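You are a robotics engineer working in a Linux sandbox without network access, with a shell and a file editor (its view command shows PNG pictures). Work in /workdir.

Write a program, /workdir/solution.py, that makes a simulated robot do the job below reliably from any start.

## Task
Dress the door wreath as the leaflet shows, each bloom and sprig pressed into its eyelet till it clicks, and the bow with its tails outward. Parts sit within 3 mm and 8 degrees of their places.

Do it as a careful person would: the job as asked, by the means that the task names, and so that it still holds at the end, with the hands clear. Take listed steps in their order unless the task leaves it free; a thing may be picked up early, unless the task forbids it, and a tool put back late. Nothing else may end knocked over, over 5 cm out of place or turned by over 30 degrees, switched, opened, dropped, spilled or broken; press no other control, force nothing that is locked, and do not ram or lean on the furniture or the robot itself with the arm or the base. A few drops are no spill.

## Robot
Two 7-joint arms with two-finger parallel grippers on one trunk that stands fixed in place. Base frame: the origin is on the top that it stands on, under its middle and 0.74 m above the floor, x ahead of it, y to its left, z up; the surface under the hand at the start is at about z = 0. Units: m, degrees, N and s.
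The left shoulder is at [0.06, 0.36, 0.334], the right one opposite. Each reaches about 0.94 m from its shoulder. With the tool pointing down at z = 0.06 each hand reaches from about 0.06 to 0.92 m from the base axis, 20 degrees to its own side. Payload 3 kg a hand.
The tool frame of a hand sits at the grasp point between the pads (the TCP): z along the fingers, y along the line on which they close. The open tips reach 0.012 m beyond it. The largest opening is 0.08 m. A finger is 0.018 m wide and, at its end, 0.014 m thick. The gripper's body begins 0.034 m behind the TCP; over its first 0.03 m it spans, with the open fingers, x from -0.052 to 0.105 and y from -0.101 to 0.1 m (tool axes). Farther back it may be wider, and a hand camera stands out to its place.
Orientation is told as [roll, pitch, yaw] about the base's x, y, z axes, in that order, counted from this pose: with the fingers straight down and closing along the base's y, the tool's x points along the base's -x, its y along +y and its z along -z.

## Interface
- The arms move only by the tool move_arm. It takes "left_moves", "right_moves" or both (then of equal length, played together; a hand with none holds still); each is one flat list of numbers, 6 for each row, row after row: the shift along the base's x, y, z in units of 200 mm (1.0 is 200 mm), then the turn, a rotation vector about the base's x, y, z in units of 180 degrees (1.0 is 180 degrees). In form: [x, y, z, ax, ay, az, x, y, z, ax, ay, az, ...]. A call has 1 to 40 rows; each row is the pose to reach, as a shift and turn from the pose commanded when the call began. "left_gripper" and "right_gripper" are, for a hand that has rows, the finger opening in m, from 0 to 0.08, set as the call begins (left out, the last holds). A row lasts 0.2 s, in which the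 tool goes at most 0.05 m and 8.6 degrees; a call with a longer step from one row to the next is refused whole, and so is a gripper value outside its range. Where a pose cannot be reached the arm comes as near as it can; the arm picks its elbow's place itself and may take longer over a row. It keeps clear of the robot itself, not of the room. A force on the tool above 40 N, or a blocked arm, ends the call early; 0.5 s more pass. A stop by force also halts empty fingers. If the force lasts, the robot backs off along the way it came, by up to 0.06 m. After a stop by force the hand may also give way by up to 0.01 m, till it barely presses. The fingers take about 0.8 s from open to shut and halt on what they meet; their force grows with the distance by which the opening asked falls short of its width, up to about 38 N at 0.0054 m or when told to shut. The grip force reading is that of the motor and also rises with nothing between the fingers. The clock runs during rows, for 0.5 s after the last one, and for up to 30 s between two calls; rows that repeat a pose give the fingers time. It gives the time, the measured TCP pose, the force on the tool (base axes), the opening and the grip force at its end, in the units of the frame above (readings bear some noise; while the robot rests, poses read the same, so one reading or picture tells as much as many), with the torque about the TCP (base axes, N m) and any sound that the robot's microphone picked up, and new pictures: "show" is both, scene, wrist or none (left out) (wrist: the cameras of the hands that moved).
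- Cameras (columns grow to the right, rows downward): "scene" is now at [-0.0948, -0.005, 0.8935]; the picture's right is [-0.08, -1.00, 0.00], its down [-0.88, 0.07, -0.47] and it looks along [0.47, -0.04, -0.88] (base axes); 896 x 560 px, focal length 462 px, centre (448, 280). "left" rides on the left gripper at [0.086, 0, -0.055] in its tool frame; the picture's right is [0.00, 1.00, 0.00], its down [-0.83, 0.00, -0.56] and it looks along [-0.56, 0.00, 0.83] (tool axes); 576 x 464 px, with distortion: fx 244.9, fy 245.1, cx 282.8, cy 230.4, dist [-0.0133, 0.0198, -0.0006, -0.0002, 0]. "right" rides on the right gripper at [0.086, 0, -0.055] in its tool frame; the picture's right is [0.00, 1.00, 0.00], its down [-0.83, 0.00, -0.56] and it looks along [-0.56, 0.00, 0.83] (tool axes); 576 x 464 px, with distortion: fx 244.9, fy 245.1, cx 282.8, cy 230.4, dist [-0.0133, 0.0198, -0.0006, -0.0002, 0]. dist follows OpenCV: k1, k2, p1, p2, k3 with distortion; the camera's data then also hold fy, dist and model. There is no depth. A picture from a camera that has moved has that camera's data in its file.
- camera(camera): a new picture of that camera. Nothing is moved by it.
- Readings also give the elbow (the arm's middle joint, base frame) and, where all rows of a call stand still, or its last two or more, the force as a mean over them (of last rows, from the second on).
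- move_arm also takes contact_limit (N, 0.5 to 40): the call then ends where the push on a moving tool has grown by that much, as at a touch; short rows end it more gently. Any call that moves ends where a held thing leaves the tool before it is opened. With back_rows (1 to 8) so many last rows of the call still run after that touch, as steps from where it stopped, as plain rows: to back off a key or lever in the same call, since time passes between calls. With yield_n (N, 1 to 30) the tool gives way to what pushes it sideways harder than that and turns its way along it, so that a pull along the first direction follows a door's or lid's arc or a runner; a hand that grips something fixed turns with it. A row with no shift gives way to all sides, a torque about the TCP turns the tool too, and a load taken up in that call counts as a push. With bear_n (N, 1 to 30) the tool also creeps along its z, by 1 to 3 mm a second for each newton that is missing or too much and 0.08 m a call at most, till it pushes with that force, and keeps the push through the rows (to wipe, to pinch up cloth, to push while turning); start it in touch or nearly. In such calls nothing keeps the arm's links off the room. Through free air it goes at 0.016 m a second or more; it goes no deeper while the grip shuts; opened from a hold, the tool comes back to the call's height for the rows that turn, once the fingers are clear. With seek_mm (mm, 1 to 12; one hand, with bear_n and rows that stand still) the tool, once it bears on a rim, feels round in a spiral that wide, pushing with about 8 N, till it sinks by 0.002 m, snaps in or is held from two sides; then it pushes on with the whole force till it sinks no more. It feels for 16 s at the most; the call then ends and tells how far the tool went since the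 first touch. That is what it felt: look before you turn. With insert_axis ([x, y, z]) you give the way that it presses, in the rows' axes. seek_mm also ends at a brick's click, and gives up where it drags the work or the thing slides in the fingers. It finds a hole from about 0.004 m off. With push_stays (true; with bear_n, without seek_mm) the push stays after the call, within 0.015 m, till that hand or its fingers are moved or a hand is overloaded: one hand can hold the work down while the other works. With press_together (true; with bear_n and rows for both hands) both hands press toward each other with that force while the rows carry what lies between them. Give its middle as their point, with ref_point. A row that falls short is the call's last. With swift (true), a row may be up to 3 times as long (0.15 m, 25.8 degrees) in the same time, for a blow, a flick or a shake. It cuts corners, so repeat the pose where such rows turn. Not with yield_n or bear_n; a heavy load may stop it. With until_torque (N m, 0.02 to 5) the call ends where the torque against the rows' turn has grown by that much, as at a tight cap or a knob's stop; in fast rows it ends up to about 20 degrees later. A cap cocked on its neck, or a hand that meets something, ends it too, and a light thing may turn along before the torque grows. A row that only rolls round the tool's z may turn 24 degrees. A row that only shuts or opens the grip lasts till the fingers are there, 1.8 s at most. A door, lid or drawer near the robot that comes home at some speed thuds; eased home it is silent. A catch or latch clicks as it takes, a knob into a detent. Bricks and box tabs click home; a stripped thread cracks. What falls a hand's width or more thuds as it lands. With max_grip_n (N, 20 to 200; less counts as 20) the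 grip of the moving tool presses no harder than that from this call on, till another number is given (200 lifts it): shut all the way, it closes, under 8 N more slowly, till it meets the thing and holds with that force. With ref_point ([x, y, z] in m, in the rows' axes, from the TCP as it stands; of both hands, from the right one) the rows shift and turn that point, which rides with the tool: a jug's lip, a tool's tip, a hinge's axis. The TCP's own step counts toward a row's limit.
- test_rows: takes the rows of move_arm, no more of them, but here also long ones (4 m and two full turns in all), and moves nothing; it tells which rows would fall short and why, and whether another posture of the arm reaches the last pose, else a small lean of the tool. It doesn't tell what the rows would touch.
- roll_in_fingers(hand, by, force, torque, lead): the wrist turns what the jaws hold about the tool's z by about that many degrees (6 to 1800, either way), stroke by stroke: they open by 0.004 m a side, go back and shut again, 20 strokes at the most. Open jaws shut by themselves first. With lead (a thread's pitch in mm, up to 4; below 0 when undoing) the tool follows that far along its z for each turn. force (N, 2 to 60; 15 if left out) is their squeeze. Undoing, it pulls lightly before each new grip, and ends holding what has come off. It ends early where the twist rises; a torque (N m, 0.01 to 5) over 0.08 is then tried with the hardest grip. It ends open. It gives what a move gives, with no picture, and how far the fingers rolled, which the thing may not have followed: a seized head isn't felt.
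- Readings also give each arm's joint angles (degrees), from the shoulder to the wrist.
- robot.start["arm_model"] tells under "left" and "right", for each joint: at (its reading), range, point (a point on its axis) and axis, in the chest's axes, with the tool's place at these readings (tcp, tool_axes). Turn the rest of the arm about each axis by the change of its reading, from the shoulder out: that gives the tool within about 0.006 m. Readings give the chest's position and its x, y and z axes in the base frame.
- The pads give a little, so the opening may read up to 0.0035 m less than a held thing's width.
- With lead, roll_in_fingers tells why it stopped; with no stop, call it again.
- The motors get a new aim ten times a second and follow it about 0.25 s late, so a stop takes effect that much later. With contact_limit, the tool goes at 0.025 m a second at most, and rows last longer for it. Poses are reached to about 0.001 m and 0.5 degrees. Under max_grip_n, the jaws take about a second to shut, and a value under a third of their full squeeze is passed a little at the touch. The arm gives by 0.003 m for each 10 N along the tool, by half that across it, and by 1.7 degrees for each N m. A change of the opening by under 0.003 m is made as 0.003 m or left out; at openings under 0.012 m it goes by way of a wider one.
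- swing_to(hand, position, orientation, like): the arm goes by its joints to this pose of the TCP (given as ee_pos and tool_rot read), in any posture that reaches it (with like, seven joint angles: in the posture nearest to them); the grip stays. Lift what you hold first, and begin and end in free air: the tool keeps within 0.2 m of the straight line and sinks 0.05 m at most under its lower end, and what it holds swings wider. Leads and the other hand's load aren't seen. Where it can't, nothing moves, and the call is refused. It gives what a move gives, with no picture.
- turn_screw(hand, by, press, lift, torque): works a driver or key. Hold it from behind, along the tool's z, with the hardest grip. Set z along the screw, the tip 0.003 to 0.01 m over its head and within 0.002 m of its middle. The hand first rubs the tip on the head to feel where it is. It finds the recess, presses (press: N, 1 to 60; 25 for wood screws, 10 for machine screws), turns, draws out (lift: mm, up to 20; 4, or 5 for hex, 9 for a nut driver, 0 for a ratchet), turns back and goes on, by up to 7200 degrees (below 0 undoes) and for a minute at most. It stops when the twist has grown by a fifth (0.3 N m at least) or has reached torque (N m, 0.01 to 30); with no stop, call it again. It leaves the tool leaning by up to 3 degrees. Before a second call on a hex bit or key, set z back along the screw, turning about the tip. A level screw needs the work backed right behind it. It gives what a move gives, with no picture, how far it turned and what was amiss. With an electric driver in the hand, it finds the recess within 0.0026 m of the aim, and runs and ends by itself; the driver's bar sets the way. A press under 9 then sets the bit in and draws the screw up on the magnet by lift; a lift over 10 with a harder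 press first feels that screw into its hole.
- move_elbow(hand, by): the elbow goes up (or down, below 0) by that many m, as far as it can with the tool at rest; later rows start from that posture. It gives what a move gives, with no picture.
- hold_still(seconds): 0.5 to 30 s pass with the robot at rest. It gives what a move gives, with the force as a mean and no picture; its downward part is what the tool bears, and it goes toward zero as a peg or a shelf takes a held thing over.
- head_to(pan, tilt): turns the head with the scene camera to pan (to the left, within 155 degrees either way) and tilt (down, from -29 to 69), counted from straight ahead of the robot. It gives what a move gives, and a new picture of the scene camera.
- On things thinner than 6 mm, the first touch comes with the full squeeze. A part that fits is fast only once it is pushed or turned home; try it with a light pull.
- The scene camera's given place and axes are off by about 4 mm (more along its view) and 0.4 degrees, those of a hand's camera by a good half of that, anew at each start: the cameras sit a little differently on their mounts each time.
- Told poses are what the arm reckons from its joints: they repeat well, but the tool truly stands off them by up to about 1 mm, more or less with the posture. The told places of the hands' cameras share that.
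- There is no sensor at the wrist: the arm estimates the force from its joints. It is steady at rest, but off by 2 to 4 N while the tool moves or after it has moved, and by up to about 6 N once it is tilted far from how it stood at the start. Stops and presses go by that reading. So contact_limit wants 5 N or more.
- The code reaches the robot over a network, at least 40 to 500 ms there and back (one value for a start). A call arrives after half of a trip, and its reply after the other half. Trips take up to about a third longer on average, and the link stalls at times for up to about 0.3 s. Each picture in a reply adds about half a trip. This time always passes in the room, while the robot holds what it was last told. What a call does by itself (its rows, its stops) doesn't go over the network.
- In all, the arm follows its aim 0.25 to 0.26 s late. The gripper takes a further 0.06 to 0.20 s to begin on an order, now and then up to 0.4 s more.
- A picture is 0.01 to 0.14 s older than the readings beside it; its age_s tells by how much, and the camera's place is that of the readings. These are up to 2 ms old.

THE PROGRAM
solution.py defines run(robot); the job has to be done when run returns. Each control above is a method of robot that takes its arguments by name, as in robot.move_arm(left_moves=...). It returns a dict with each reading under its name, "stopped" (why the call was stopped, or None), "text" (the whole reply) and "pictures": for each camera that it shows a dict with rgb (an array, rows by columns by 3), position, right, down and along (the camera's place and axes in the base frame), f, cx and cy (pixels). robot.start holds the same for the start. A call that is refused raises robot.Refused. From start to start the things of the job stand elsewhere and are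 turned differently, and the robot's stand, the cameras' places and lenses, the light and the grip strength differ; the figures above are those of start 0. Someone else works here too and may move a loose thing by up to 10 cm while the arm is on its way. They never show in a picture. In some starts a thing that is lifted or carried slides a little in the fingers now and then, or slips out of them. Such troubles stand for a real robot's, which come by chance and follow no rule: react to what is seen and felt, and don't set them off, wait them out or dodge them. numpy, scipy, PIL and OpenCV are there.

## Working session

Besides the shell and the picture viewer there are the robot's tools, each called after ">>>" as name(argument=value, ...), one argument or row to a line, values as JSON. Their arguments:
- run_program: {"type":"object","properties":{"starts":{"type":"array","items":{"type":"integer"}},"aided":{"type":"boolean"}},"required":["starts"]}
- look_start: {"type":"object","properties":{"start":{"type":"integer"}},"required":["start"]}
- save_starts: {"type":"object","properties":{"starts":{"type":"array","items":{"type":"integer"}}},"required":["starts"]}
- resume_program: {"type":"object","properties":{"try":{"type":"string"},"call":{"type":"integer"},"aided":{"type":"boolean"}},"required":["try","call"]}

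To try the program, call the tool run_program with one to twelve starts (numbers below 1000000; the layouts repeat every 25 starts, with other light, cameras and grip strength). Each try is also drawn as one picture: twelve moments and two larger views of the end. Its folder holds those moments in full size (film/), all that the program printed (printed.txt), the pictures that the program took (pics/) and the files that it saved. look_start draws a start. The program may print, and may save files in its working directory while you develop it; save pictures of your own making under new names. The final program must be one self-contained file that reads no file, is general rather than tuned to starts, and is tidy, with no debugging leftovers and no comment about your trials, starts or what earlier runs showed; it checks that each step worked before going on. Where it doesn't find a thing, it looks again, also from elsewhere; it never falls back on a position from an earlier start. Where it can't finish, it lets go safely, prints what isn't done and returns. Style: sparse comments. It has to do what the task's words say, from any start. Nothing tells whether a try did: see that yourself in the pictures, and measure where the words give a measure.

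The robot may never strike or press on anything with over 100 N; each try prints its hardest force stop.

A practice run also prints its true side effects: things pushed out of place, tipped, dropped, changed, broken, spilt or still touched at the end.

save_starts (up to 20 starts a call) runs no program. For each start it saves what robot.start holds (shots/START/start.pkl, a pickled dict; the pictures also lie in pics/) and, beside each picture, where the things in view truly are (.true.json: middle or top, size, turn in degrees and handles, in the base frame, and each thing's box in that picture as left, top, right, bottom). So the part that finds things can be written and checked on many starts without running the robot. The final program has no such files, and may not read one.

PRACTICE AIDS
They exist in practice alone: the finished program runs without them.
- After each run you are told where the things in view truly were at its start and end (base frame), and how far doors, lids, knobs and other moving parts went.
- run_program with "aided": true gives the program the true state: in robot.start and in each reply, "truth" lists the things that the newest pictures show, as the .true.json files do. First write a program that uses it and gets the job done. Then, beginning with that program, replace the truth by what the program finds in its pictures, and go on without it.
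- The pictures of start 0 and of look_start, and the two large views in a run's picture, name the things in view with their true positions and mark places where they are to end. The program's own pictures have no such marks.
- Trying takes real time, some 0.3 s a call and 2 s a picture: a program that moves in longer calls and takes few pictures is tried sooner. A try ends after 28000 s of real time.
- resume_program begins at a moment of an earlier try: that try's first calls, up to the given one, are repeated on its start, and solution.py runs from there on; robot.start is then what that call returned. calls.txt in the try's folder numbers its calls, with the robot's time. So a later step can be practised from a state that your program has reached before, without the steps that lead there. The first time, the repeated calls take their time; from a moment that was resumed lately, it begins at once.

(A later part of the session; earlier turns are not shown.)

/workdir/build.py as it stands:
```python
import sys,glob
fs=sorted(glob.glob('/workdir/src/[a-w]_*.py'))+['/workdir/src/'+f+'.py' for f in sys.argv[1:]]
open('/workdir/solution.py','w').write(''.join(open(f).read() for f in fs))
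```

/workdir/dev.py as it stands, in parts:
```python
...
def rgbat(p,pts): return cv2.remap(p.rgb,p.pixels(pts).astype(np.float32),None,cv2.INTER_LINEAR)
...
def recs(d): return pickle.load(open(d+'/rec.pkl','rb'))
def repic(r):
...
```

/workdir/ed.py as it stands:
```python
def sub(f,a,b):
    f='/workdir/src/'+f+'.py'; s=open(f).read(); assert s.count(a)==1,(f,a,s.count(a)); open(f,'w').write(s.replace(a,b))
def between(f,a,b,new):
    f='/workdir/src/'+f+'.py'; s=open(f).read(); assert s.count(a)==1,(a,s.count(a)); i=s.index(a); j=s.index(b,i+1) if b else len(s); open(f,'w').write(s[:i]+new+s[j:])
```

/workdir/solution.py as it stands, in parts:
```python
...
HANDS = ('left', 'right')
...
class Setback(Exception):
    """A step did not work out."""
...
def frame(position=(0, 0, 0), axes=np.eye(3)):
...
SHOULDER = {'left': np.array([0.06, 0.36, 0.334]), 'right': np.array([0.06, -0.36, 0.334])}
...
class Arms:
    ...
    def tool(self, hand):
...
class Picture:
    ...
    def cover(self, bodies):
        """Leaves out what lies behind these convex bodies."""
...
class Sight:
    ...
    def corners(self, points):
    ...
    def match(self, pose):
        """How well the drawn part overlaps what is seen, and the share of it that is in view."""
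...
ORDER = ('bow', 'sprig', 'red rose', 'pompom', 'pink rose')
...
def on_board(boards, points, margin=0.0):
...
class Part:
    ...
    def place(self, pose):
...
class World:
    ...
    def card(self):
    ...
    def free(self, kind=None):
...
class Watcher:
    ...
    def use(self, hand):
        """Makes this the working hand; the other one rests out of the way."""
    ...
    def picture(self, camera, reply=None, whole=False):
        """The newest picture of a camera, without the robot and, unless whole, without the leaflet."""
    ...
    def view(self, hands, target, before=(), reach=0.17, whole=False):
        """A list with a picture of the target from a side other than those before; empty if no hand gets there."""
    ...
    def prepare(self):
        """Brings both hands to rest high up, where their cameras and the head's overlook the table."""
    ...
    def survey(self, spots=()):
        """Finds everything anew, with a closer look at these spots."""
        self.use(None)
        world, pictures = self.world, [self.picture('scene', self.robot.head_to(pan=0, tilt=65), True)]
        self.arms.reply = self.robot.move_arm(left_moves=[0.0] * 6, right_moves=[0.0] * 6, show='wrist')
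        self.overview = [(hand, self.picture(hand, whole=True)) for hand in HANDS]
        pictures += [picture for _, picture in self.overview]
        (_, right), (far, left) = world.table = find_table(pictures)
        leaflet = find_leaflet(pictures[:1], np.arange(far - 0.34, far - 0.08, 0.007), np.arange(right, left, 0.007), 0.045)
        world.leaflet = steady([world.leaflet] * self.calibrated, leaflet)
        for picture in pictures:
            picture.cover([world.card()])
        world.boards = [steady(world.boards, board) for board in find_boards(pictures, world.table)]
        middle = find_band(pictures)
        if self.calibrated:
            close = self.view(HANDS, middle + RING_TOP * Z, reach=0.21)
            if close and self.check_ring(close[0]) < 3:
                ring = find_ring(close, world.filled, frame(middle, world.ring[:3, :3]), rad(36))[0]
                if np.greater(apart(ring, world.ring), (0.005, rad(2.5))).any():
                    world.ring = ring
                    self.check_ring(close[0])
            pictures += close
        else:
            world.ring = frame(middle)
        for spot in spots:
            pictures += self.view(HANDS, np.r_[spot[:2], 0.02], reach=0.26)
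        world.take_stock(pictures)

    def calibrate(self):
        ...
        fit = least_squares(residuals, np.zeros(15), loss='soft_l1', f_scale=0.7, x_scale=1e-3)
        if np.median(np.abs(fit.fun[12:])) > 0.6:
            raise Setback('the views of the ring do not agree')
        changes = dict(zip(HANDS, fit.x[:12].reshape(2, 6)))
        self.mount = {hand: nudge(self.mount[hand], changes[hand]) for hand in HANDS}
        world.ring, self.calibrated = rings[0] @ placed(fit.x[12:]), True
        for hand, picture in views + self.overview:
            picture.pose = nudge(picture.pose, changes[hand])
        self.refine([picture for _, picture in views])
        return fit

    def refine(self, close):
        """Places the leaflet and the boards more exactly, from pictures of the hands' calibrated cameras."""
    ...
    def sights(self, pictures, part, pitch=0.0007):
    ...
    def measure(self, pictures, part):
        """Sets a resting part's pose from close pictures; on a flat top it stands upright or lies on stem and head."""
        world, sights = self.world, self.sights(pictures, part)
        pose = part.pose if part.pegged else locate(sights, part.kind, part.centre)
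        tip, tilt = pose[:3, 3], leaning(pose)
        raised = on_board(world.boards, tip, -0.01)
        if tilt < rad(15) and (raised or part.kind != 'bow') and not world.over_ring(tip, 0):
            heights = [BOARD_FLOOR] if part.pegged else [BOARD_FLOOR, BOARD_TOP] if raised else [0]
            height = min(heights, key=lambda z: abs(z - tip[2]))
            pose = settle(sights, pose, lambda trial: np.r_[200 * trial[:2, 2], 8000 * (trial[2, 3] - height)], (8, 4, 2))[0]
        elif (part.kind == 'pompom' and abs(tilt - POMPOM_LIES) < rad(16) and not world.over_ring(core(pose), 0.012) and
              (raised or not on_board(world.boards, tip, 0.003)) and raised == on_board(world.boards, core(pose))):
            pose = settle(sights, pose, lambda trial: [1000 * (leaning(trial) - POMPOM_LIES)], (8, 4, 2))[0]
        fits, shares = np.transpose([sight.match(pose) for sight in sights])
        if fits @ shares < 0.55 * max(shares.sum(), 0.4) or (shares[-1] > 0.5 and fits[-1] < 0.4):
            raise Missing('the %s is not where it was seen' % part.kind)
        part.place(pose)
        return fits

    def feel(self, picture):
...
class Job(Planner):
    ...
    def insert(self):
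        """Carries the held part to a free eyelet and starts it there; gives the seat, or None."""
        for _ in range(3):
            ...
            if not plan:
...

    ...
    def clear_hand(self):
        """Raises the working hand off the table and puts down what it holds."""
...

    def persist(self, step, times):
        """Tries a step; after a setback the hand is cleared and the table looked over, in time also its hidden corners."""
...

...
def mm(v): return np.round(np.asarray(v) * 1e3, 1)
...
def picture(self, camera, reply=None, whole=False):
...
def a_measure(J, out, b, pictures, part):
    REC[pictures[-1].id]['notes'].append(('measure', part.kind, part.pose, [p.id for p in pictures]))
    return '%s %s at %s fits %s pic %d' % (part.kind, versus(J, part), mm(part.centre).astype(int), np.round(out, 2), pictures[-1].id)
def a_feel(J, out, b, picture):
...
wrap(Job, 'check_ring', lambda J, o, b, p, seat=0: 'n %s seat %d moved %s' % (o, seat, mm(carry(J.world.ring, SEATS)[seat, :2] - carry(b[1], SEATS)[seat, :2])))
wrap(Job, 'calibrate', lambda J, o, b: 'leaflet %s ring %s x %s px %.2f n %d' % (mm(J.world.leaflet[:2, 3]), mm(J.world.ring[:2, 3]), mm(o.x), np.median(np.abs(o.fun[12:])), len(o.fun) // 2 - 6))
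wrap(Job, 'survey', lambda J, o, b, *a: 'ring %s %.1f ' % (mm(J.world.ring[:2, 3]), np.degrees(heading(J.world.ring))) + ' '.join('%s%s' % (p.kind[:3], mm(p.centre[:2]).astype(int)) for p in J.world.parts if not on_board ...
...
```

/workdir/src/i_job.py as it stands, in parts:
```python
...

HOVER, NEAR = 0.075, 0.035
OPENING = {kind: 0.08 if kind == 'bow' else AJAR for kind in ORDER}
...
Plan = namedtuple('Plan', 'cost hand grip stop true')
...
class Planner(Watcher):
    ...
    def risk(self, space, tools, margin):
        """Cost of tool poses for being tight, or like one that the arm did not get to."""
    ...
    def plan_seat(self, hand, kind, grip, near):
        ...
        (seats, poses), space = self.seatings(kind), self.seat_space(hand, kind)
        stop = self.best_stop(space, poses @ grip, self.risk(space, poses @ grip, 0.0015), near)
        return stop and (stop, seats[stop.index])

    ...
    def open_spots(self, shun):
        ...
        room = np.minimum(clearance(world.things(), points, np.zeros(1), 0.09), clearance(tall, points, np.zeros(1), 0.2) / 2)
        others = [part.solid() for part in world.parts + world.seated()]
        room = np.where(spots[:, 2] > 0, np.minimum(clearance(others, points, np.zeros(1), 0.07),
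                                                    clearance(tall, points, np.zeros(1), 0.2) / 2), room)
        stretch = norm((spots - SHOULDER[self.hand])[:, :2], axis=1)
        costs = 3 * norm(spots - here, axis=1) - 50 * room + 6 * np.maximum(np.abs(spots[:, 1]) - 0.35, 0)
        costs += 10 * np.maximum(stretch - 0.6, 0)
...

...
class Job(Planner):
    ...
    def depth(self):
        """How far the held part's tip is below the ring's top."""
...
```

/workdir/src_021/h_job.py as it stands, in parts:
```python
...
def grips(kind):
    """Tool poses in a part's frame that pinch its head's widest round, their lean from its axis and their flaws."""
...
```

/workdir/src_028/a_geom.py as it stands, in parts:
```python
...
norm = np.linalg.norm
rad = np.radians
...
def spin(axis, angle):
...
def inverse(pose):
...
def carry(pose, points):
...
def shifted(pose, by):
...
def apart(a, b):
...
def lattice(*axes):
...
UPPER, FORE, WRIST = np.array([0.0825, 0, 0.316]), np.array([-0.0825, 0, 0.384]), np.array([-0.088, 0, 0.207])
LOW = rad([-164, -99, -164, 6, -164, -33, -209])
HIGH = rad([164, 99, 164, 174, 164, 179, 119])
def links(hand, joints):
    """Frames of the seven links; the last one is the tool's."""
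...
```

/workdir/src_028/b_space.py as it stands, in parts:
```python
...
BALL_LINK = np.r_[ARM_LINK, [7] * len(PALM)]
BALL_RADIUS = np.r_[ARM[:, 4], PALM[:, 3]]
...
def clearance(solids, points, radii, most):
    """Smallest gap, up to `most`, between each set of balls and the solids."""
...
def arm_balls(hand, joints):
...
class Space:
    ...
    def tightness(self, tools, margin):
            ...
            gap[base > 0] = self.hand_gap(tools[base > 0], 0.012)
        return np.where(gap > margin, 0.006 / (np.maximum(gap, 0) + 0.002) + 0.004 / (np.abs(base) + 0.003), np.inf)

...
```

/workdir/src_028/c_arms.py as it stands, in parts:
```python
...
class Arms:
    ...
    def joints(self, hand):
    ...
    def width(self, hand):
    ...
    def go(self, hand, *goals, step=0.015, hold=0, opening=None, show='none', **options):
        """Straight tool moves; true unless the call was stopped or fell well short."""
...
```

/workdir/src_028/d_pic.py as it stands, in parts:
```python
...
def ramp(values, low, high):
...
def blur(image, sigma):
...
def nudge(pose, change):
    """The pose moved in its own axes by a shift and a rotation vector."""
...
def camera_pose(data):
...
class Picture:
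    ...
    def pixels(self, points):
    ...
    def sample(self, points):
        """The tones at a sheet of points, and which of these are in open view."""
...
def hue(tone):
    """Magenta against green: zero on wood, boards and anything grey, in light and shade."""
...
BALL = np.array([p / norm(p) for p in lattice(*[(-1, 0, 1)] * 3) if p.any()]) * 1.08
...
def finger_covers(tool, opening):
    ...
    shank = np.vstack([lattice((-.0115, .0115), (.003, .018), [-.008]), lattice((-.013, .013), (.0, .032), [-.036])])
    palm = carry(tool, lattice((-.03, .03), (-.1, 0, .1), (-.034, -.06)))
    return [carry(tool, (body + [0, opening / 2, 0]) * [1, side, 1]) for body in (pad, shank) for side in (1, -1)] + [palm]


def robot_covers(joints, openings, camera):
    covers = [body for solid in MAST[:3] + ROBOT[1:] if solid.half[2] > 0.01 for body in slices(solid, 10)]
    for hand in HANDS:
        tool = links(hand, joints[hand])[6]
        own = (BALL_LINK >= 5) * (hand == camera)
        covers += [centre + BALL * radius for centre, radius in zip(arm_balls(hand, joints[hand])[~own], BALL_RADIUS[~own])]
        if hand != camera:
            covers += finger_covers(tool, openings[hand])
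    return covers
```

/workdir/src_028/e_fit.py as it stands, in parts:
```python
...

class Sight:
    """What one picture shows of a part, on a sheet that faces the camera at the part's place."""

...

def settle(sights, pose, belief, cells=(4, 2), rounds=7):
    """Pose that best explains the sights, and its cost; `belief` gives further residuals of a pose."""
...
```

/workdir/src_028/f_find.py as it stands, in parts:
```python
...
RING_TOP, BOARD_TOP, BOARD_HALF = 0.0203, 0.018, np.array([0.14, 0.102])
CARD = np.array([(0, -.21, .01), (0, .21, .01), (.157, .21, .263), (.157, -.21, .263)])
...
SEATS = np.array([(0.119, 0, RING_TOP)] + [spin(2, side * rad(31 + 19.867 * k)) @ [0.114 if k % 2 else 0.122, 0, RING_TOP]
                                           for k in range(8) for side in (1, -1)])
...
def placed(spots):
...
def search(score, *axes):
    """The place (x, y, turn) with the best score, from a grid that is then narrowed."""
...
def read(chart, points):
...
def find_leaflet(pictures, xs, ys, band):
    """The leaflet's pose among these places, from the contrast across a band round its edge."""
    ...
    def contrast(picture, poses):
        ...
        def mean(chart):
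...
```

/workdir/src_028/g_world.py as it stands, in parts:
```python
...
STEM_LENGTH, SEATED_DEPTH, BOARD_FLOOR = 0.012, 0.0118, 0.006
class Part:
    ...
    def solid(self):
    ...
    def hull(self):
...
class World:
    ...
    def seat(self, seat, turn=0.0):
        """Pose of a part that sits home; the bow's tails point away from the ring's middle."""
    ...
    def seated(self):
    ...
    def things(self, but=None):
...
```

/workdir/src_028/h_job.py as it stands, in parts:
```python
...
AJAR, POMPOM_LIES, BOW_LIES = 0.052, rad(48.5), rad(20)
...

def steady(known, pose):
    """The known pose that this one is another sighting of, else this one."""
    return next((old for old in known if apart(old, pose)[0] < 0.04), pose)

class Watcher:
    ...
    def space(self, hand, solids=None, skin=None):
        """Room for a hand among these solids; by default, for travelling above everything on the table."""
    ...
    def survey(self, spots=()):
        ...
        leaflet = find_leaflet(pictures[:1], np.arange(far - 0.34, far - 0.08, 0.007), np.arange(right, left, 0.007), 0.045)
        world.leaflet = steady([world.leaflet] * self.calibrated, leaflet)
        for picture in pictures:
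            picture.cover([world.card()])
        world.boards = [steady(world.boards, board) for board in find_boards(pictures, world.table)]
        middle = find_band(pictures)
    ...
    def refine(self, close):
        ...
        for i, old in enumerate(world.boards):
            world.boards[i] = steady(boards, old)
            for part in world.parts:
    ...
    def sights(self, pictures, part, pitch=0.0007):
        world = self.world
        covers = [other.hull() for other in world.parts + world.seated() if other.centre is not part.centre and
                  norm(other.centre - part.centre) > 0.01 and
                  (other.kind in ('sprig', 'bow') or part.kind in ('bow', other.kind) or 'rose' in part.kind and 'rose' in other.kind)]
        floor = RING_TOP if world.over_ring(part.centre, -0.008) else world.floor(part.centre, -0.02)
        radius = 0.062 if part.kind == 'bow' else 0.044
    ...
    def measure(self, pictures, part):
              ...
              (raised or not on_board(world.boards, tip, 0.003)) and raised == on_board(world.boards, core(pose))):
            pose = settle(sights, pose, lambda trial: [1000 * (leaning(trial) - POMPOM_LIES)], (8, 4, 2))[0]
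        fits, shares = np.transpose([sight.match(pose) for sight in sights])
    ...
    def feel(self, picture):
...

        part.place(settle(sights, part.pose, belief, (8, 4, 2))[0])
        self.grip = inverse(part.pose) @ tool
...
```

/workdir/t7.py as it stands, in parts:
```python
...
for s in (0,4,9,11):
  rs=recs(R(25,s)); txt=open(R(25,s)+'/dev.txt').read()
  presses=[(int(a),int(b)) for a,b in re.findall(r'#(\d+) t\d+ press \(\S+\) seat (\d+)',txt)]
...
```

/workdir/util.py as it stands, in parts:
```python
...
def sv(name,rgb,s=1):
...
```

```bash
cd /workdir; cat > e2.py <<'E'
from ed import *
sub('a_geom','LOW = rad([-164, -99, -164, 6, -164, -33, -209])','LOW = rad([-164, -99, -164, 42, -164, -33, -209])')
sub('b_space','0.006 / (np.maximum(gap, 0) + 0.002) + 0.004','0.005 / (np.maximum(gap, 0) + 0.001) + 0.004')
sub('i_job','self.risk(space, poses @ grip, 0.0015), near)','self.risk(space, poses @ grip, 0.0005), near)')
sub('h_job','''def steady(known, pose):
    """The known pose that this one is another sighting of, else this one."""
    return next((old for old in known if apart(old, pose)[0] < 0.04), pose)''','''def steady(known, pose, within):
    """The known pose that this one is another sighting of, else this one."""
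    return next((old for old in known if apart(old, pose)[0] < within), pose)''')
sub('h_job','steady([world.leaflet] * self.calibrated, leaflet)','steady([world.leaflet] * self.calibrated, leaflet, 0.03)')
sub('h_job','steady(world.boards, board) for','steady(world.boards, board, 0.02) for')
sub('h_job','steady(boards, old)','steady(boards, old, 0.04)')
E
python e2.py; python build.py x_dev; python t21.py; ls; ls shots | tr '\n' ' '
```

```text
[ 0.3004 -0.2278] -178.21875
0 (0.42, 0.247) left lean -20 cost 8.0 [0.006  0.     0.0065] (np.float64(3.3), 1) 1.2s
0 (0.28, 0.154) left lean -25 cost 10.8 [0.     0.     0.0095] (np.float64(3.8), 1) 1.3s
0 (0.3, -0.226) left lean -20 cost 8.0 [ 0.006  -0.      0.0065] (np.float64(3.3), 1) 1.6s
-0.002 (0.42, 0.247) left lean -20 cost 8.4 [ 0.006  -0.      0.0065] (np.float64(3.7), 1) 1.2s
-0.002 (0.28, 0.154) left lean -25 cost 11.4 [0.     0.     0.0095] (np.float64(4.3), 1) 1.3s
-0.002 (0.3, -0.226) left lean -20 cost 8.0 [0.006  0.     0.0065] (np.float64(3.4), 1) 2.0s
-0.004 (0.42, 0.247) left lean -25 cost 8.2 [0.006  0.     0.0065] (np.float64(3.3), 1) 1.2s
-0.004 (0.28, 0.154) left lean -25 cost 12.3 [0.     0.     0.0095] (np.float64(4.9), 1) 1.3s
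-0.004 (0.3, -0.226) left lean -20 cost 9.8 [ 0.006  -0.      0.0065] (np.float64(4.5), 1) 1.4s
0.002 (0.42, 0.247) left lean -20 cost 8.8 [ 0.     -0.      0.0065] (np.float64(4.5), 1) 1.2s
0.002 (0.28, 0.154) left lean -25 cost 10.2 [0.     0.     0.0095] (np.float64(3.6), 1) 1.4s
0.002 (0.3, -0.226) left lean -20 cost 8.6 [-0.     -0.      0.0065] (np.float64(4.4), 1) 1.5s
K
L
S
body.py
build.py
cal0.npy
cal1.py
dev.py
e1.py
e2.py
e3.py
e4.py
e5.py
ed.py
fits.pkl
kin.py
lib0.py
loose.py
m.py
mock.py
mv.py
off.py
pics
probe_res.pkl
runs
shape.py
shots
solution.py
src
src_021
src_025
src_026
src_028
start0
surv.pkl
t.py
t1.py
t2.py
t21.py
t3.py
t4.py
t5.py
t6.py
t7.py
util.py
v
0 1 10 11 12 13 14 15 16 17 18 19 2 20 21 22 23 24 25 26 27 28 29 3 30 31 32 33 34 35 36 37 38 39 4 5 6 7 8 9 
```

```bash
cd /workdir; python - <<'E'
from dev import *
import re
ims=[]
for d in sorted(glob.glob('runs/02[78]_start*'))[:24]:
    rs=recs(d); txt=open(d+'/dev.txt').read()
    m=re.search(r'leaflet \[ *([-\d.]+) +([-\d.]+) *\]',txt)
    if not m: continue
    L=placed((float(m[1])/1e3,float(m[2])/1e3,0))
    best=None
    for r in rs[:12]:
        p=repic(r)
        u,v=np.meshgrid(np.linspace(0,1,300),np.linspace(0,1,212))
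        pts=CARD[2]+u[...,None]*(CARD[3]-CARD[2])+v[...,None]*(CARD[1]-CARD[2])
        pts=carry(L,pts.reshape(-1,3)).reshape(pts.shape)
        sh=p.sample(pts)[1].mean(); px=p.pixels(pts); area=np.ptp(px[...,0])*np.ptp(px[...,1])
        sc=sh**6*min(area,60000)
        if best is None or sc>best[0]: best=(sc,rgbat(p,pts))
    im=best[1].copy(); cv2.putText(im,d[-2:],(2,14),0,.5,(0,0,255),1); ims.append(im)
while len(ims)%6: ims.append(ims[0]*0)
sv('a',np.vstack([np.hstack(ims[i:i+6]) for i in range(0,len(ims),6)]))
E
```

```text
(no output)
```

View /workdir/v/a.png

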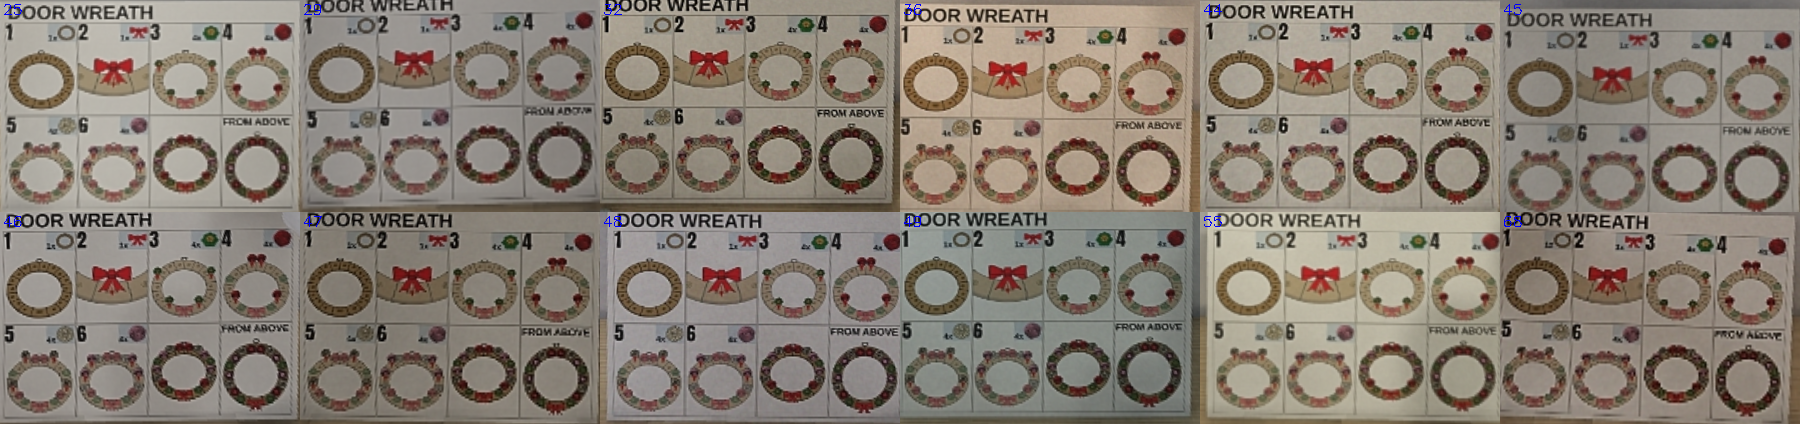

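```bash
cd /workdir; cat > e3.py <<'E'
from ed import *
sub('h_job','''        for picture in pictures:
            picture.cover([world.card()])
        world.boards = [steady''','''        for picture in pictures:
            picture.cover([world.card()])
        for spot in spots:
            pictures += self.view(HANDS, np.r_[spot[:2], 0.02], reach=0.26)
        world.boards = [steady''')
sub('h_job','''            world.ring = frame(middle)
        for spot in spots:
            pictures += self.view(HANDS, np.r_[spot[:2], 0.02], reach=0.26)
''','''            world.ring = frame(middle)
''')
sub('h_job','''        self.refine([picture for _, picture in views])
        return fit
''','''        self.refine([picture for _, picture in views])
''')
sub('h_job','''        part.place(pose)
        return fits
''','''        part.place(pose)
''')
sub('x_dev',"np.round(out, 2), pictures[-1].id)","np.round([s.match(part.pose)[0] for s in J.sights(pictures, part)], 2), pictures[-1].id)")
sub('x_dev',"""'leaflet %s ring %s x %s px %.2f n %d' % (mm(J.world.leaflet[:2, 3]), mm(J.world.ring[:2, 3]), mm(o.x), np.median(np.abs(o.fun[12:])), len(o.fun) // 2 - 6))""","""'leaflet %s ring %s' % (mm(J.world.leaflet[:2, 3]), mm(J.world.ring[:2, 3])))""")
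between('i_job','    def persist(self',None,'''    def look_again(self, everywhere):
        """Clears the hand and looks the table over: closely where the hand was and, if asked, in its hidden corners."""
        (_, right), (far, left) = self.world.table
        spots = [self.arms.tool(self.hand)[:3, 3]] if self.hand else []
        if everywhere:
            spots += [(0.05, shoulder[1] + side) for shoulder in SHOULDER.values() for side in (0.2, -0.2)]
            spots += [(far - 0.2, left - 0.15), (far - 0.2, right + 0.15)]
        self.clear_hand()
        self.survey(spots)

    def persist(self, times, step, *arguments):
        """Tries a step till it works, with a fresh look after each setback."""
        for attempt in range(times):
            try:
                if attempt:
                    self.look_again(attempt % 3 == 0)
                return step(*arguments)
            except (Setback, self.robot.Refused) as setback:
                print('Setback:', setback)
        raise Setback('%d attempts in a row failed' % times)

    def dress(self):
        world = self.world
        self.prepare()
        self.survey()
        for part in world.parts:
            part.pegged = part.kind != 'bow' and bool(on_board(world.boards, part.centre, -0.02))
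        self.persist(5, self.calibrate)
        for kind in ORDER:
            while world.free(kind):
                self.persist(12, self.fit_next, kind)

    def withdraw(self):
        self.clear_hand()
        self.use(None)


def run(robot):
    job = Job(robot)
    for stage in (job.dress, job.withdraw):
        try:
            stage()
        except (Setback, robot.Refused) as setback:
            print('Stopped:', setback)
    for kind in ORDER:
        if job.world.free(kind):
            print('Not done: %d x %s' % (len(job.world.free(kind)), kind))
''')
sub('i_job','Carries the held part to a free eyelet and starts it there; gives the seat, or None.','Carries the held part into the mouth of a free eyelet; gives that seat, or None.')
E
python e3.py; python build.py; awk 'length>120{print FILENAME":"FNR": "length}' src/[a-w]_*.py | wc -l; for f in src/[a-w]_*.py; do awk 'length>120{print FILENAME":"FNR":"$0}' $f; done; python -m pyflakes solution.py 2>&1 | head
```

```text
31
src/d_pic.py:23:    return frame(data['position'], Rotation.from_matrix(np.stack([data['right'], data['down'], data['along']], 1)).as_matrix())
src/d_pic.py:107:    return [carry(tool, (body + [0, opening / 2, 0]) * [1, side, 1]) for body in (pad, shank) for side in (1, -1)] + [palm]
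src/d_pic.py:115:        covers += [centre + BALL * radius for centre, radius in zip(arm_balls(hand, joints[hand])[~own], BALL_RADIUS[~own])]
src/e_fit.py:56:        pearl = white * ramp(blur(head, 3 * grain), 0.45, 0.6) * ramp(tone[..., 2] - blur(tone[..., 2], 3 * grain), -0.05, 0.1)
src/e_fit.py:71:        tone, shown = picture.sample(centre + steps[None, :, None] * self.axes[:, 0] + steps[:, None, None] * self.axes[:, 1])
src/e_fit.py:83:        return np.rint(16 * (local[:, :2] / np.maximum(local[:, 2:], 0.01) * self.focal + self.half - 0.5)).astype(np.int32)
src/e_fit.py:103:        return np.minimum(drawn, seen).sum() / max(np.maximum(drawn, seen * near).sum(), 200), drawn.sum() / max(whole.sum(), 1)
src/f_find.py:11:SEATS = np.array([(0.119, 0, RING_TOP)] + [spin(2, side * rad(31 + 19.867 * k)) @ [0.114 if k % 2 else 0.122, 0, RING_TOP]
src/f_find.py:71:    return search(lambda poses: sum(contrast(picture, poses) for picture in pictures), xs, ys, rad(np.arange(-9, 10, 2)))[0]
src/f_find.py:114:        return lambda poses: (read(spots, carry(poses, SEATS)) * free + 0.4 * read(tint, carry(poses, SEATS)) * tints).mean(1)
src/f_find.py:165:            kind = name if name != 'warm' else 'red rose' if maps['red'][i, j] > 0.35 * maps[name][i, j] else 'pink rose'
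src/f_find.py:183:        if 0 < min(i, j) and max(i, j) < 60 and scores[i, j] > 0.2 and shown[disc].all() and abs(hue(tone[disc]).mean() + 0.2) < 0.35:
src/g_world.py:95:            loops = [find for find in reds if norm(find.centre - bow.centre) < 0.05 and abs(find.length - bow.length) < 0.004]
src/g_world.py:98:            same = [find for find in finds if find.kind == kind and all(norm(find.centre - part.centre) > 0.03 for part in parts)]
src/h_job.py:23:        self.mount = {hand: inverse(self.arms.tool(hand)) @ camera_pose(robot.start['pictures'][hand]) for hand in HANDS}
src/h_job.py:52:        covers = robot_covers({hand: arms.joints(hand) for hand in HANDS}, {hand: arms.width(hand) for hand in HANDS}, camera)
src/h_job.py:108:        leaflet = find_leaflet(pictures[:1], np.arange(far - 0.34, far - 0.08, 0.007), np.arange(right, left, 0.007), 0.045)
src/h_job.py:146:                pixels = picture.pixels(carry(picture.pose @ inverse(nudge(picture.pose, x[6 * HANDS.index(hand):][:6])), seats))
src/h_job.py:201:                  (other.kind in ('sprig', 'bow') or part.kind in ('bow', other.kind) or 'rose' in part.kind and 'rose' in other.kind)]
src/h_job.py:229:            pose = settle(sights, pose, lambda trial: np.r_[200 * trial[:2, 2], 8000 * (trial[2, 3] - height)], (8, 4, 2))[0]
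src/i_job.py:15:    turn, lean, across, deep = lattice(rad(turns), rad(np.arange(-175, 180, 5)), (-.006, 0, .006), (0, .003, .0065, .0095)).T
src/i_job.py:22:    """Pinches good only for taking a part out of a tight spot, and their flaws: random ones, then more round the roomiest."""
src/i_job.py:120:                plans.append(Plan(stop.cost + (seat[0].cost if seat else 12), space.hand, grips[stop.index], stop, True))
src/i_job.py:140:        room = np.minimum(clearance(world.things(), points, np.zeros(1), 0.09), clearance(tall, points, np.zeros(1), 0.2) / 2)
src/i_job.py:160:        index, yaw, pose, gap = lattice(range(len(spots)), range(-180, 180, 20), range(len(poses)), (-2, 6, 13)).T.astype(int)
src/i_job.py:169:            costs += np.where((tilt < rad(4)) & (gap < 0), 0, 4 + 10 * np.abs(tilt - POMPOM_LIES) + 30 * np.maximum(tilt - rad(62), 0))
src/i_job.py:185:        """Measures a part and brings the open hand above it; gives the plan and the part's pose that it was made for."""
src/i_job.py:200:            self.arms.go(plan.hand, shifted(plan.stop.tool, HOVER * Z), opening=OPENING[part.kind], hold=1, show='wrist')
src/i_job.py:325:        """Presses the held part down till it clicks, with a fresh grip if need be, and lets go; true if it sits home."""
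src/i_job.py:327:        arms.go(hand, shifted(arms.tool(hand), (self.depth() - SEATED_DEPTH - 0.0075) * Z), step=0.003, contact_limit=26)
src/i_job.py:390:        part = min(parts, key=lambda part: (part.failures, part.pegged, (part.centre[1] > world.ring[1, 3]) != (self.hand == 'left')))
python3.13: No module named pyflakes
```

```bash
cd /workdir; python build.py x_dev; python m.py 21 5 > /tmp/before.txt 2>&1; cat > e4.py <<'E'
from ed import *
sub('d_pic',"""    return frame(data['position'], Rotation.from_matrix(np.stack([data['right'], data['down'], data['along']], 1)).as_matrix())
""","""    axes = np.stack([data['right'], data['down'], data['along']], 1)
    return frame(data['position'], Rotation.from_matrix(axes).as_matrix())
""")
sub('d_pic',"""    palm = carry(tool, lattice((-.03, .03), (-.1, 0, .1), (-.034, -.06)))
    return [carry(tool, (body + [0, opening / 2, 0]) * [1, side, 1]) for body in (pad, shank) for side in (1, -1)] + [palm]
""","""    fingers = [(body + [0, opening / 2, 0]) * [1, side, 1] for body in (pad, shank) for side in (1, -1)]
    return [carry(tool, body) for body in fingers + [lattice((-.03, .03), (-.1, 0, .1), (-.034, -.06))]]
""")
sub('d_pic',"""        own = (BALL_LINK >= 5) * (hand == camera)
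        covers += [centre + BALL * radius for centre, radius in zip(arm_balls(hand, joints[hand])[~own], BALL_RADIUS[~own])]
""","""        seen, balls = (BALL_LINK < 5) | (hand != camera), arm_balls(hand, joints[hand])
        covers += [centre + BALL * radius for centre, radius in zip(balls[seen], BALL_RADIUS[seen])]
""")
sub('e_fit',"""        pearl = white * ramp(blur(head, 3 * grain), 0.45, 0.6) * ramp(tone[..., 2] - blur(tone[..., 2], 3 * grain), -0.05, 0.1)
""","""        bright = ramp(tone[..., 2] - blur(tone[..., 2], 3 * grain), -0.05, 0.1)
        pearl = white * ramp(blur(head, 3 * grain), 0.45, 0.6) * bright
""")
sub('e_fit',"""        tone, shown = picture.sample(centre + steps[None, :, None] * self.axes[:, 0] + steps[:, None, None] * self.axes[:, 1])
""","""        sheet = centre + steps[None, :, None] * self.axes[:, 0] + steps[:, None, None] * self.axes[:, 1]
        tone, shown = picture.sample(sheet)
""")
sub('e_fit',"""        return np.rint(16 * (local[:, :2] / np.maximum(local[:, 2:], 0.01) * self.focal + self.half - 0.5)).astype(np.int32)
""","""        pixels = local[:, :2] / np.maximum(local[:, 2:], 0.01) * self.focal + self.half - 0.5
        return np.rint(16 * pixels).astype(np.int32)
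""")
sub('e_fit',"""        return np.minimum(drawn, seen).sum() / max(np.maximum(drawn, seen * near).sum(), 200), drawn.sum() / max(whole.sum(), 1)
""","""        overlap = np.minimum(drawn, seen).sum() / max(np.maximum(drawn, seen * near).sum(), 200)
        return overlap, drawn.sum() / max(whole.sum(), 1)
""")
between('f_find',"SEATS = np.array(","Find = ","""SEATS = np.array([(0.119, 0, RING_TOP)] +
                 [spin(2, side * rad(31 + 19.867 * k)) @ [0.114 if k % 2 else 0.122, 0, RING_TOP]
                  for k in range(len(PATTERN)) for side in (1, -1)])
""")
sub('f_find',"""    return search(lambda poses: sum(contrast(picture, poses) for picture in pictures), xs, ys, rad(np.arange(-9, 10, 2)))[0]
""","""    turns = rad(np.arange(-9, 10, 2))
    return search(lambda poses: sum(contrast(picture, poses) for picture in pictures), xs, ys, turns)[0]
""")
sub('f_find',"""        return lambda poses: (read(spots, carry(poses, SEATS)) * free + 0.4 * read(tint, carry(poses, SEATS)) * tints).mean(1)
""","""        return lambda poses: (read(spots, carry(poses, SEATS)) * free +
                              0.4 * read(tint, carry(poses, SEATS)) * tints).mean(1)
""")
sub('f_find',"""            kind = name if name != 'warm' else 'red rose' if maps['red'][i, j] > 0.35 * maps[name][i, j] else 'pink rose'
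""","""            kind = name
            if name == 'warm':
                kind = 'red rose' if maps['red'][i, j] > 0.35 * maps[name][i, j] else 'pink rose'
""")
sub('f_find',"""        if 0 < min(i, j) and max(i, j) < 60 and scores[i, j] > 0.2 and shown[disc].all() and abs(hue(tone[disc]).mean() + 0.2) < 0.35:
""","""        distinct = 0 < min(i, j) and max(i, j) < 60 and scores[i, j] > 0.2
        if distinct and shown[disc].all() and abs(hue(tone[disc]).mean() + 0.2) < 0.35:
""")
sub('g_world',"""            loops = [find for find in reds if norm(find.centre - bow.centre) < 0.05 and abs(find.length - bow.length) < 0.004]
""","""            loops = [find for find in reds
                     if norm(find.centre - bow.centre) < 0.05 and abs(find.length - bow.length) < 0.004]
""")
sub('g_world',"""            same = [find for find in finds if find.kind == kind and all(norm(find.centre - part.centre) > 0.03 for part in parts)]
""","""            same = [find for find in finds
                    if find.kind == kind and all(norm(find.centre - part.centre) > 0.03 for part in parts)]
""")
sub('h_job',"""        self.mount = {hand: inverse(self.arms.tool(hand)) @ camera_pose(robot.start['pictures'][hand]) for hand in HANDS}
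""","""        pictures = robot.start['pictures']
        self.mount = {hand: inverse(self.arms.tool(hand)) @ camera_pose(pictures[hand]) for hand in HANDS}
""")
sub('h_job',"""        covers = robot_covers({hand: arms.joints(hand) for hand in HANDS}, {hand: arms.width(hand) for hand in HANDS}, camera)
""","""        covers = robot_covers(arms, camera)
""")
sub('d_pic',"def robot_covers(joints, openings, camera):","def robot_covers(arms, camera):")
sub('d_pic',"""        tool = links(hand, joints[hand])[6]
        seen, balls = (BALL_LINK < 5) | (hand != camera), arm_balls(hand, joints[hand])
""","""        seen, balls = (BALL_LINK < 5) | (hand != camera), arm_balls(hand, arms.joints(hand))
""")
sub('d_pic',"finger_covers(tool, openings[hand])","finger_covers(links(hand, arms.joints(hand))[6], arms.width(hand))")
sub('h_job',"""        leaflet = find_leaflet(pictures[:1], np.arange(far - 0.34, far - 0.08, 0.007), np.arange(right, left, 0.007), 0.045)
        world.leaflet = steady([world.leaflet] * self.calibrated, leaflet, 0.03)
""","""        places = np.arange(far - 0.34, far - 0.08, 0.007), np.arange(right, left, 0.007)
        world.leaflet = steady([world.leaflet] * self.calibrated, find_leaflet(pictures[:1], *places, 0.045), 0.03)
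""")
sub('h_job',"""                pixels = picture.pixels(carry(picture.pose @ inverse(nudge(picture.pose, x[6 * HANDS.index(hand):][:6])), seats))
""","""                camera = nudge(picture.pose, x[:12].reshape(2, 6)[HANDS.index(hand)])
                pixels = picture.pixels(carry(picture.pose @ inverse(camera), seats))
""")
between('h_job',"        covers = [other.hull() for other","        floor = RING_TOP if","""        covers = [other.hull() for other in world.parts + world.seated()
                  if norm(other.centre - part.centre) > 0.01 and confusable(part.kind, other.kind)]
""")
sub('e_fit','''class Sight:
''','''def confusable(kind, other):
    """Whether a neighbour of the other kind would show in the evidence for this one."""
    return other in ('sprig', 'bow') or kind in ('bow', other) or ('rose' in kind and 'rose' in other)


class Sight:
''')
sub('h_job',"""            pose = settle(sights, pose, lambda trial: np.r_[200 * trial[:2, 2], 8000 * (trial[2, 3] - height)], (8, 4, 2))[0]
""","""            pose = settle(sights, pose, lambda trial: np.r_[200 * trial[:2, 2], 8000 * (trial[2, 3] - height)])[0]
""")
sub('h_job',"POMPOM_LIES)], (8, 4, 2))[0]","POMPOM_LIES)])[0]")
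sub('h_job',"part.pose, belief, (8, 4, 2))[0]","part.pose, belief)[0]")
sub('e_fit',"cells=(4, 2)","cells=(8, 4, 2)")
sub('i_job',"""    turn, lean, across, deep = lattice(rad(turns), rad(np.arange(-175, 180, 5)), (-.006, 0, .006), (0, .003, .0065, .0095)).T
""","""    leans = rad(np.arange(-175, 180, 5))
    turn, lean, across, deep = lattice(rad(turns), leans, (-0.006, 0, 0.006), (0, 0.003, 0.0065, 0.0095)).T
""")
sub('i_job','''Pinches good only for taking a part out of a tight spot, and their flaws: random ones, then more round the roomiest.''','''Pinches good only for taking a part out of a tight spot, and their flaws; sampled round the roomiest.''')
sub('i_job',"""                plans.append(Plan(stop.cost + (seat[0].cost if seat else 12), space.hand, grips[stop.index], stop, True))
""","""                cost = stop.cost + (seat[0].cost if seat else 12)
                plans.append(Plan(cost, space.hand, grips[stop.index], stop, True))
""")
between('i_job',"        room = np.minimum(clearance(world.things(), points","        stretch = ","""        others = [part.solid() for part in world.parts + world.seated()]
        room = np.where(spots[:, 2] > 0, clearance(others, points, np.zeros(1), 0.07),
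                        clearance(world.things(), points, np.zeros(1), 0.09))
        room = np.minimum(room, clearance(tall, points, np.zeros(1), 0.2) / 2)
""")
sub('i_job',"""        index, yaw, pose, gap = lattice(range(len(spots)), range(-180, 180, 20), range(len(poses)), (-2, 6, 13)).T.astype(int)
""","""        choices = lattice(range(len(spots)), range(-180, 180, 20), range(len(poses)), (-2, 6, 13))
        index, yaw, pose, gap = choices.T.astype(int)
""")
sub('i_job',"""            costs += np.where((tilt < rad(4)) & (gap < 0), 0, 4 + 10 * np.abs(tilt - POMPOM_LIES) + 30 * np.maximum(tilt - rad(62), 0))
""","""            lying = 4 + 10 * np.abs(tilt - POMPOM_LIES) + 30 * np.maximum(tilt - rad(62), 0)
            costs += np.where((tilt < rad(4)) & (gap < 0), 0, lying)
""")
sub('i_job','''Measures a part and brings the open hand above it; gives the plan and the part's pose that it was made for.''','''Brings the open hand above a part; gives the plan, the pose that it was made for and the pictures taken.''')
sub('i_job',"""            self.arms.go(plan.hand, shifted(plan.stop.tool, HOVER * Z), opening=OPENING[part.kind], hold=1, show='wrist')
""","""            hover = shifted(plan.stop.tool, HOVER * Z)
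            self.arms.go(plan.hand, hover, opening=OPENING[part.kind], hold=1, show='wrist')
""")
sub('i_job','''Presses the held part down till it clicks, with a fresh grip if need be, and lets go; true if it sits home.''','''Presses the held part till it clicks, with a fresh grip if need be, and lets go; true if it sits home.''')
sub('i_job',"""        arms.go(hand, shifted(arms.tool(hand), (self.depth() - SEATED_DEPTH - 0.0075) * Z), step=0.003, contact_limit=26)
""","""        stroke = SEATED_DEPTH - self.depth() + ARM_GIVE
        arms.go(hand, shifted(arms.tool(hand), -stroke * Z), step=0.003, contact_limit=26)
""")
sub('i_job',"HOVER, NEAR = 0.075, 0.035","HOVER, NEAR, ARM_GIVE = 0.075, 0.035, 0.0075")
sub('i_job',"""        part = min(parts, key=lambda part: (part.failures, part.pegged, (part.centre[1] > world.ring[1, 3]) != (self.hand == 'left')))
""","""        side = 1 if self.hand == 'left' else -1
        part = min(parts, key=lambda part: (part.failures, part.pegged, side * (part.centre[1] - world.ring[1, 3]) < 0))
""")
E
python e4.py; python build.py x_dev; python m.py 21 5 > /tmp/after.txt 2>&1; cat /tmp/before.txt; echo; cat /tmp/after.txt; for f in src/[a-w]_*.py; do awk 'length>120{print FILENAME":"FNR":"$0}' $f; done
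sed -i "s/cov=robot_covers(.*/cov=robot_covers(type('A',(),dict(joints=staticmethod(lambda k:rad(o[k+'_joint angles'])),width=staticmethod(lambda k:o[k+'_grip_width']))),h)/" dev.py
```

```text
21 pomp [ 0.12 -0.48] t0: r lean 50 sl 50 c 10.0 seat 2.7 2.8s
5 spri [ 0.42 -0.05] t63: ROUGH l lean -60 sl 14 c 3.8 down [0.48 0.26] tilt 50 4.6s

21 pomp [ 0.12 -0.48] t0: r lean 50 sl 50 c 10.0 seat 2.7 2.5s
5 spri [ 0.42 -0.05] t63: ROUGH l lean -60 sl 14 c 3.8 down [0.48 0.26] tilt 50 4.4s
```

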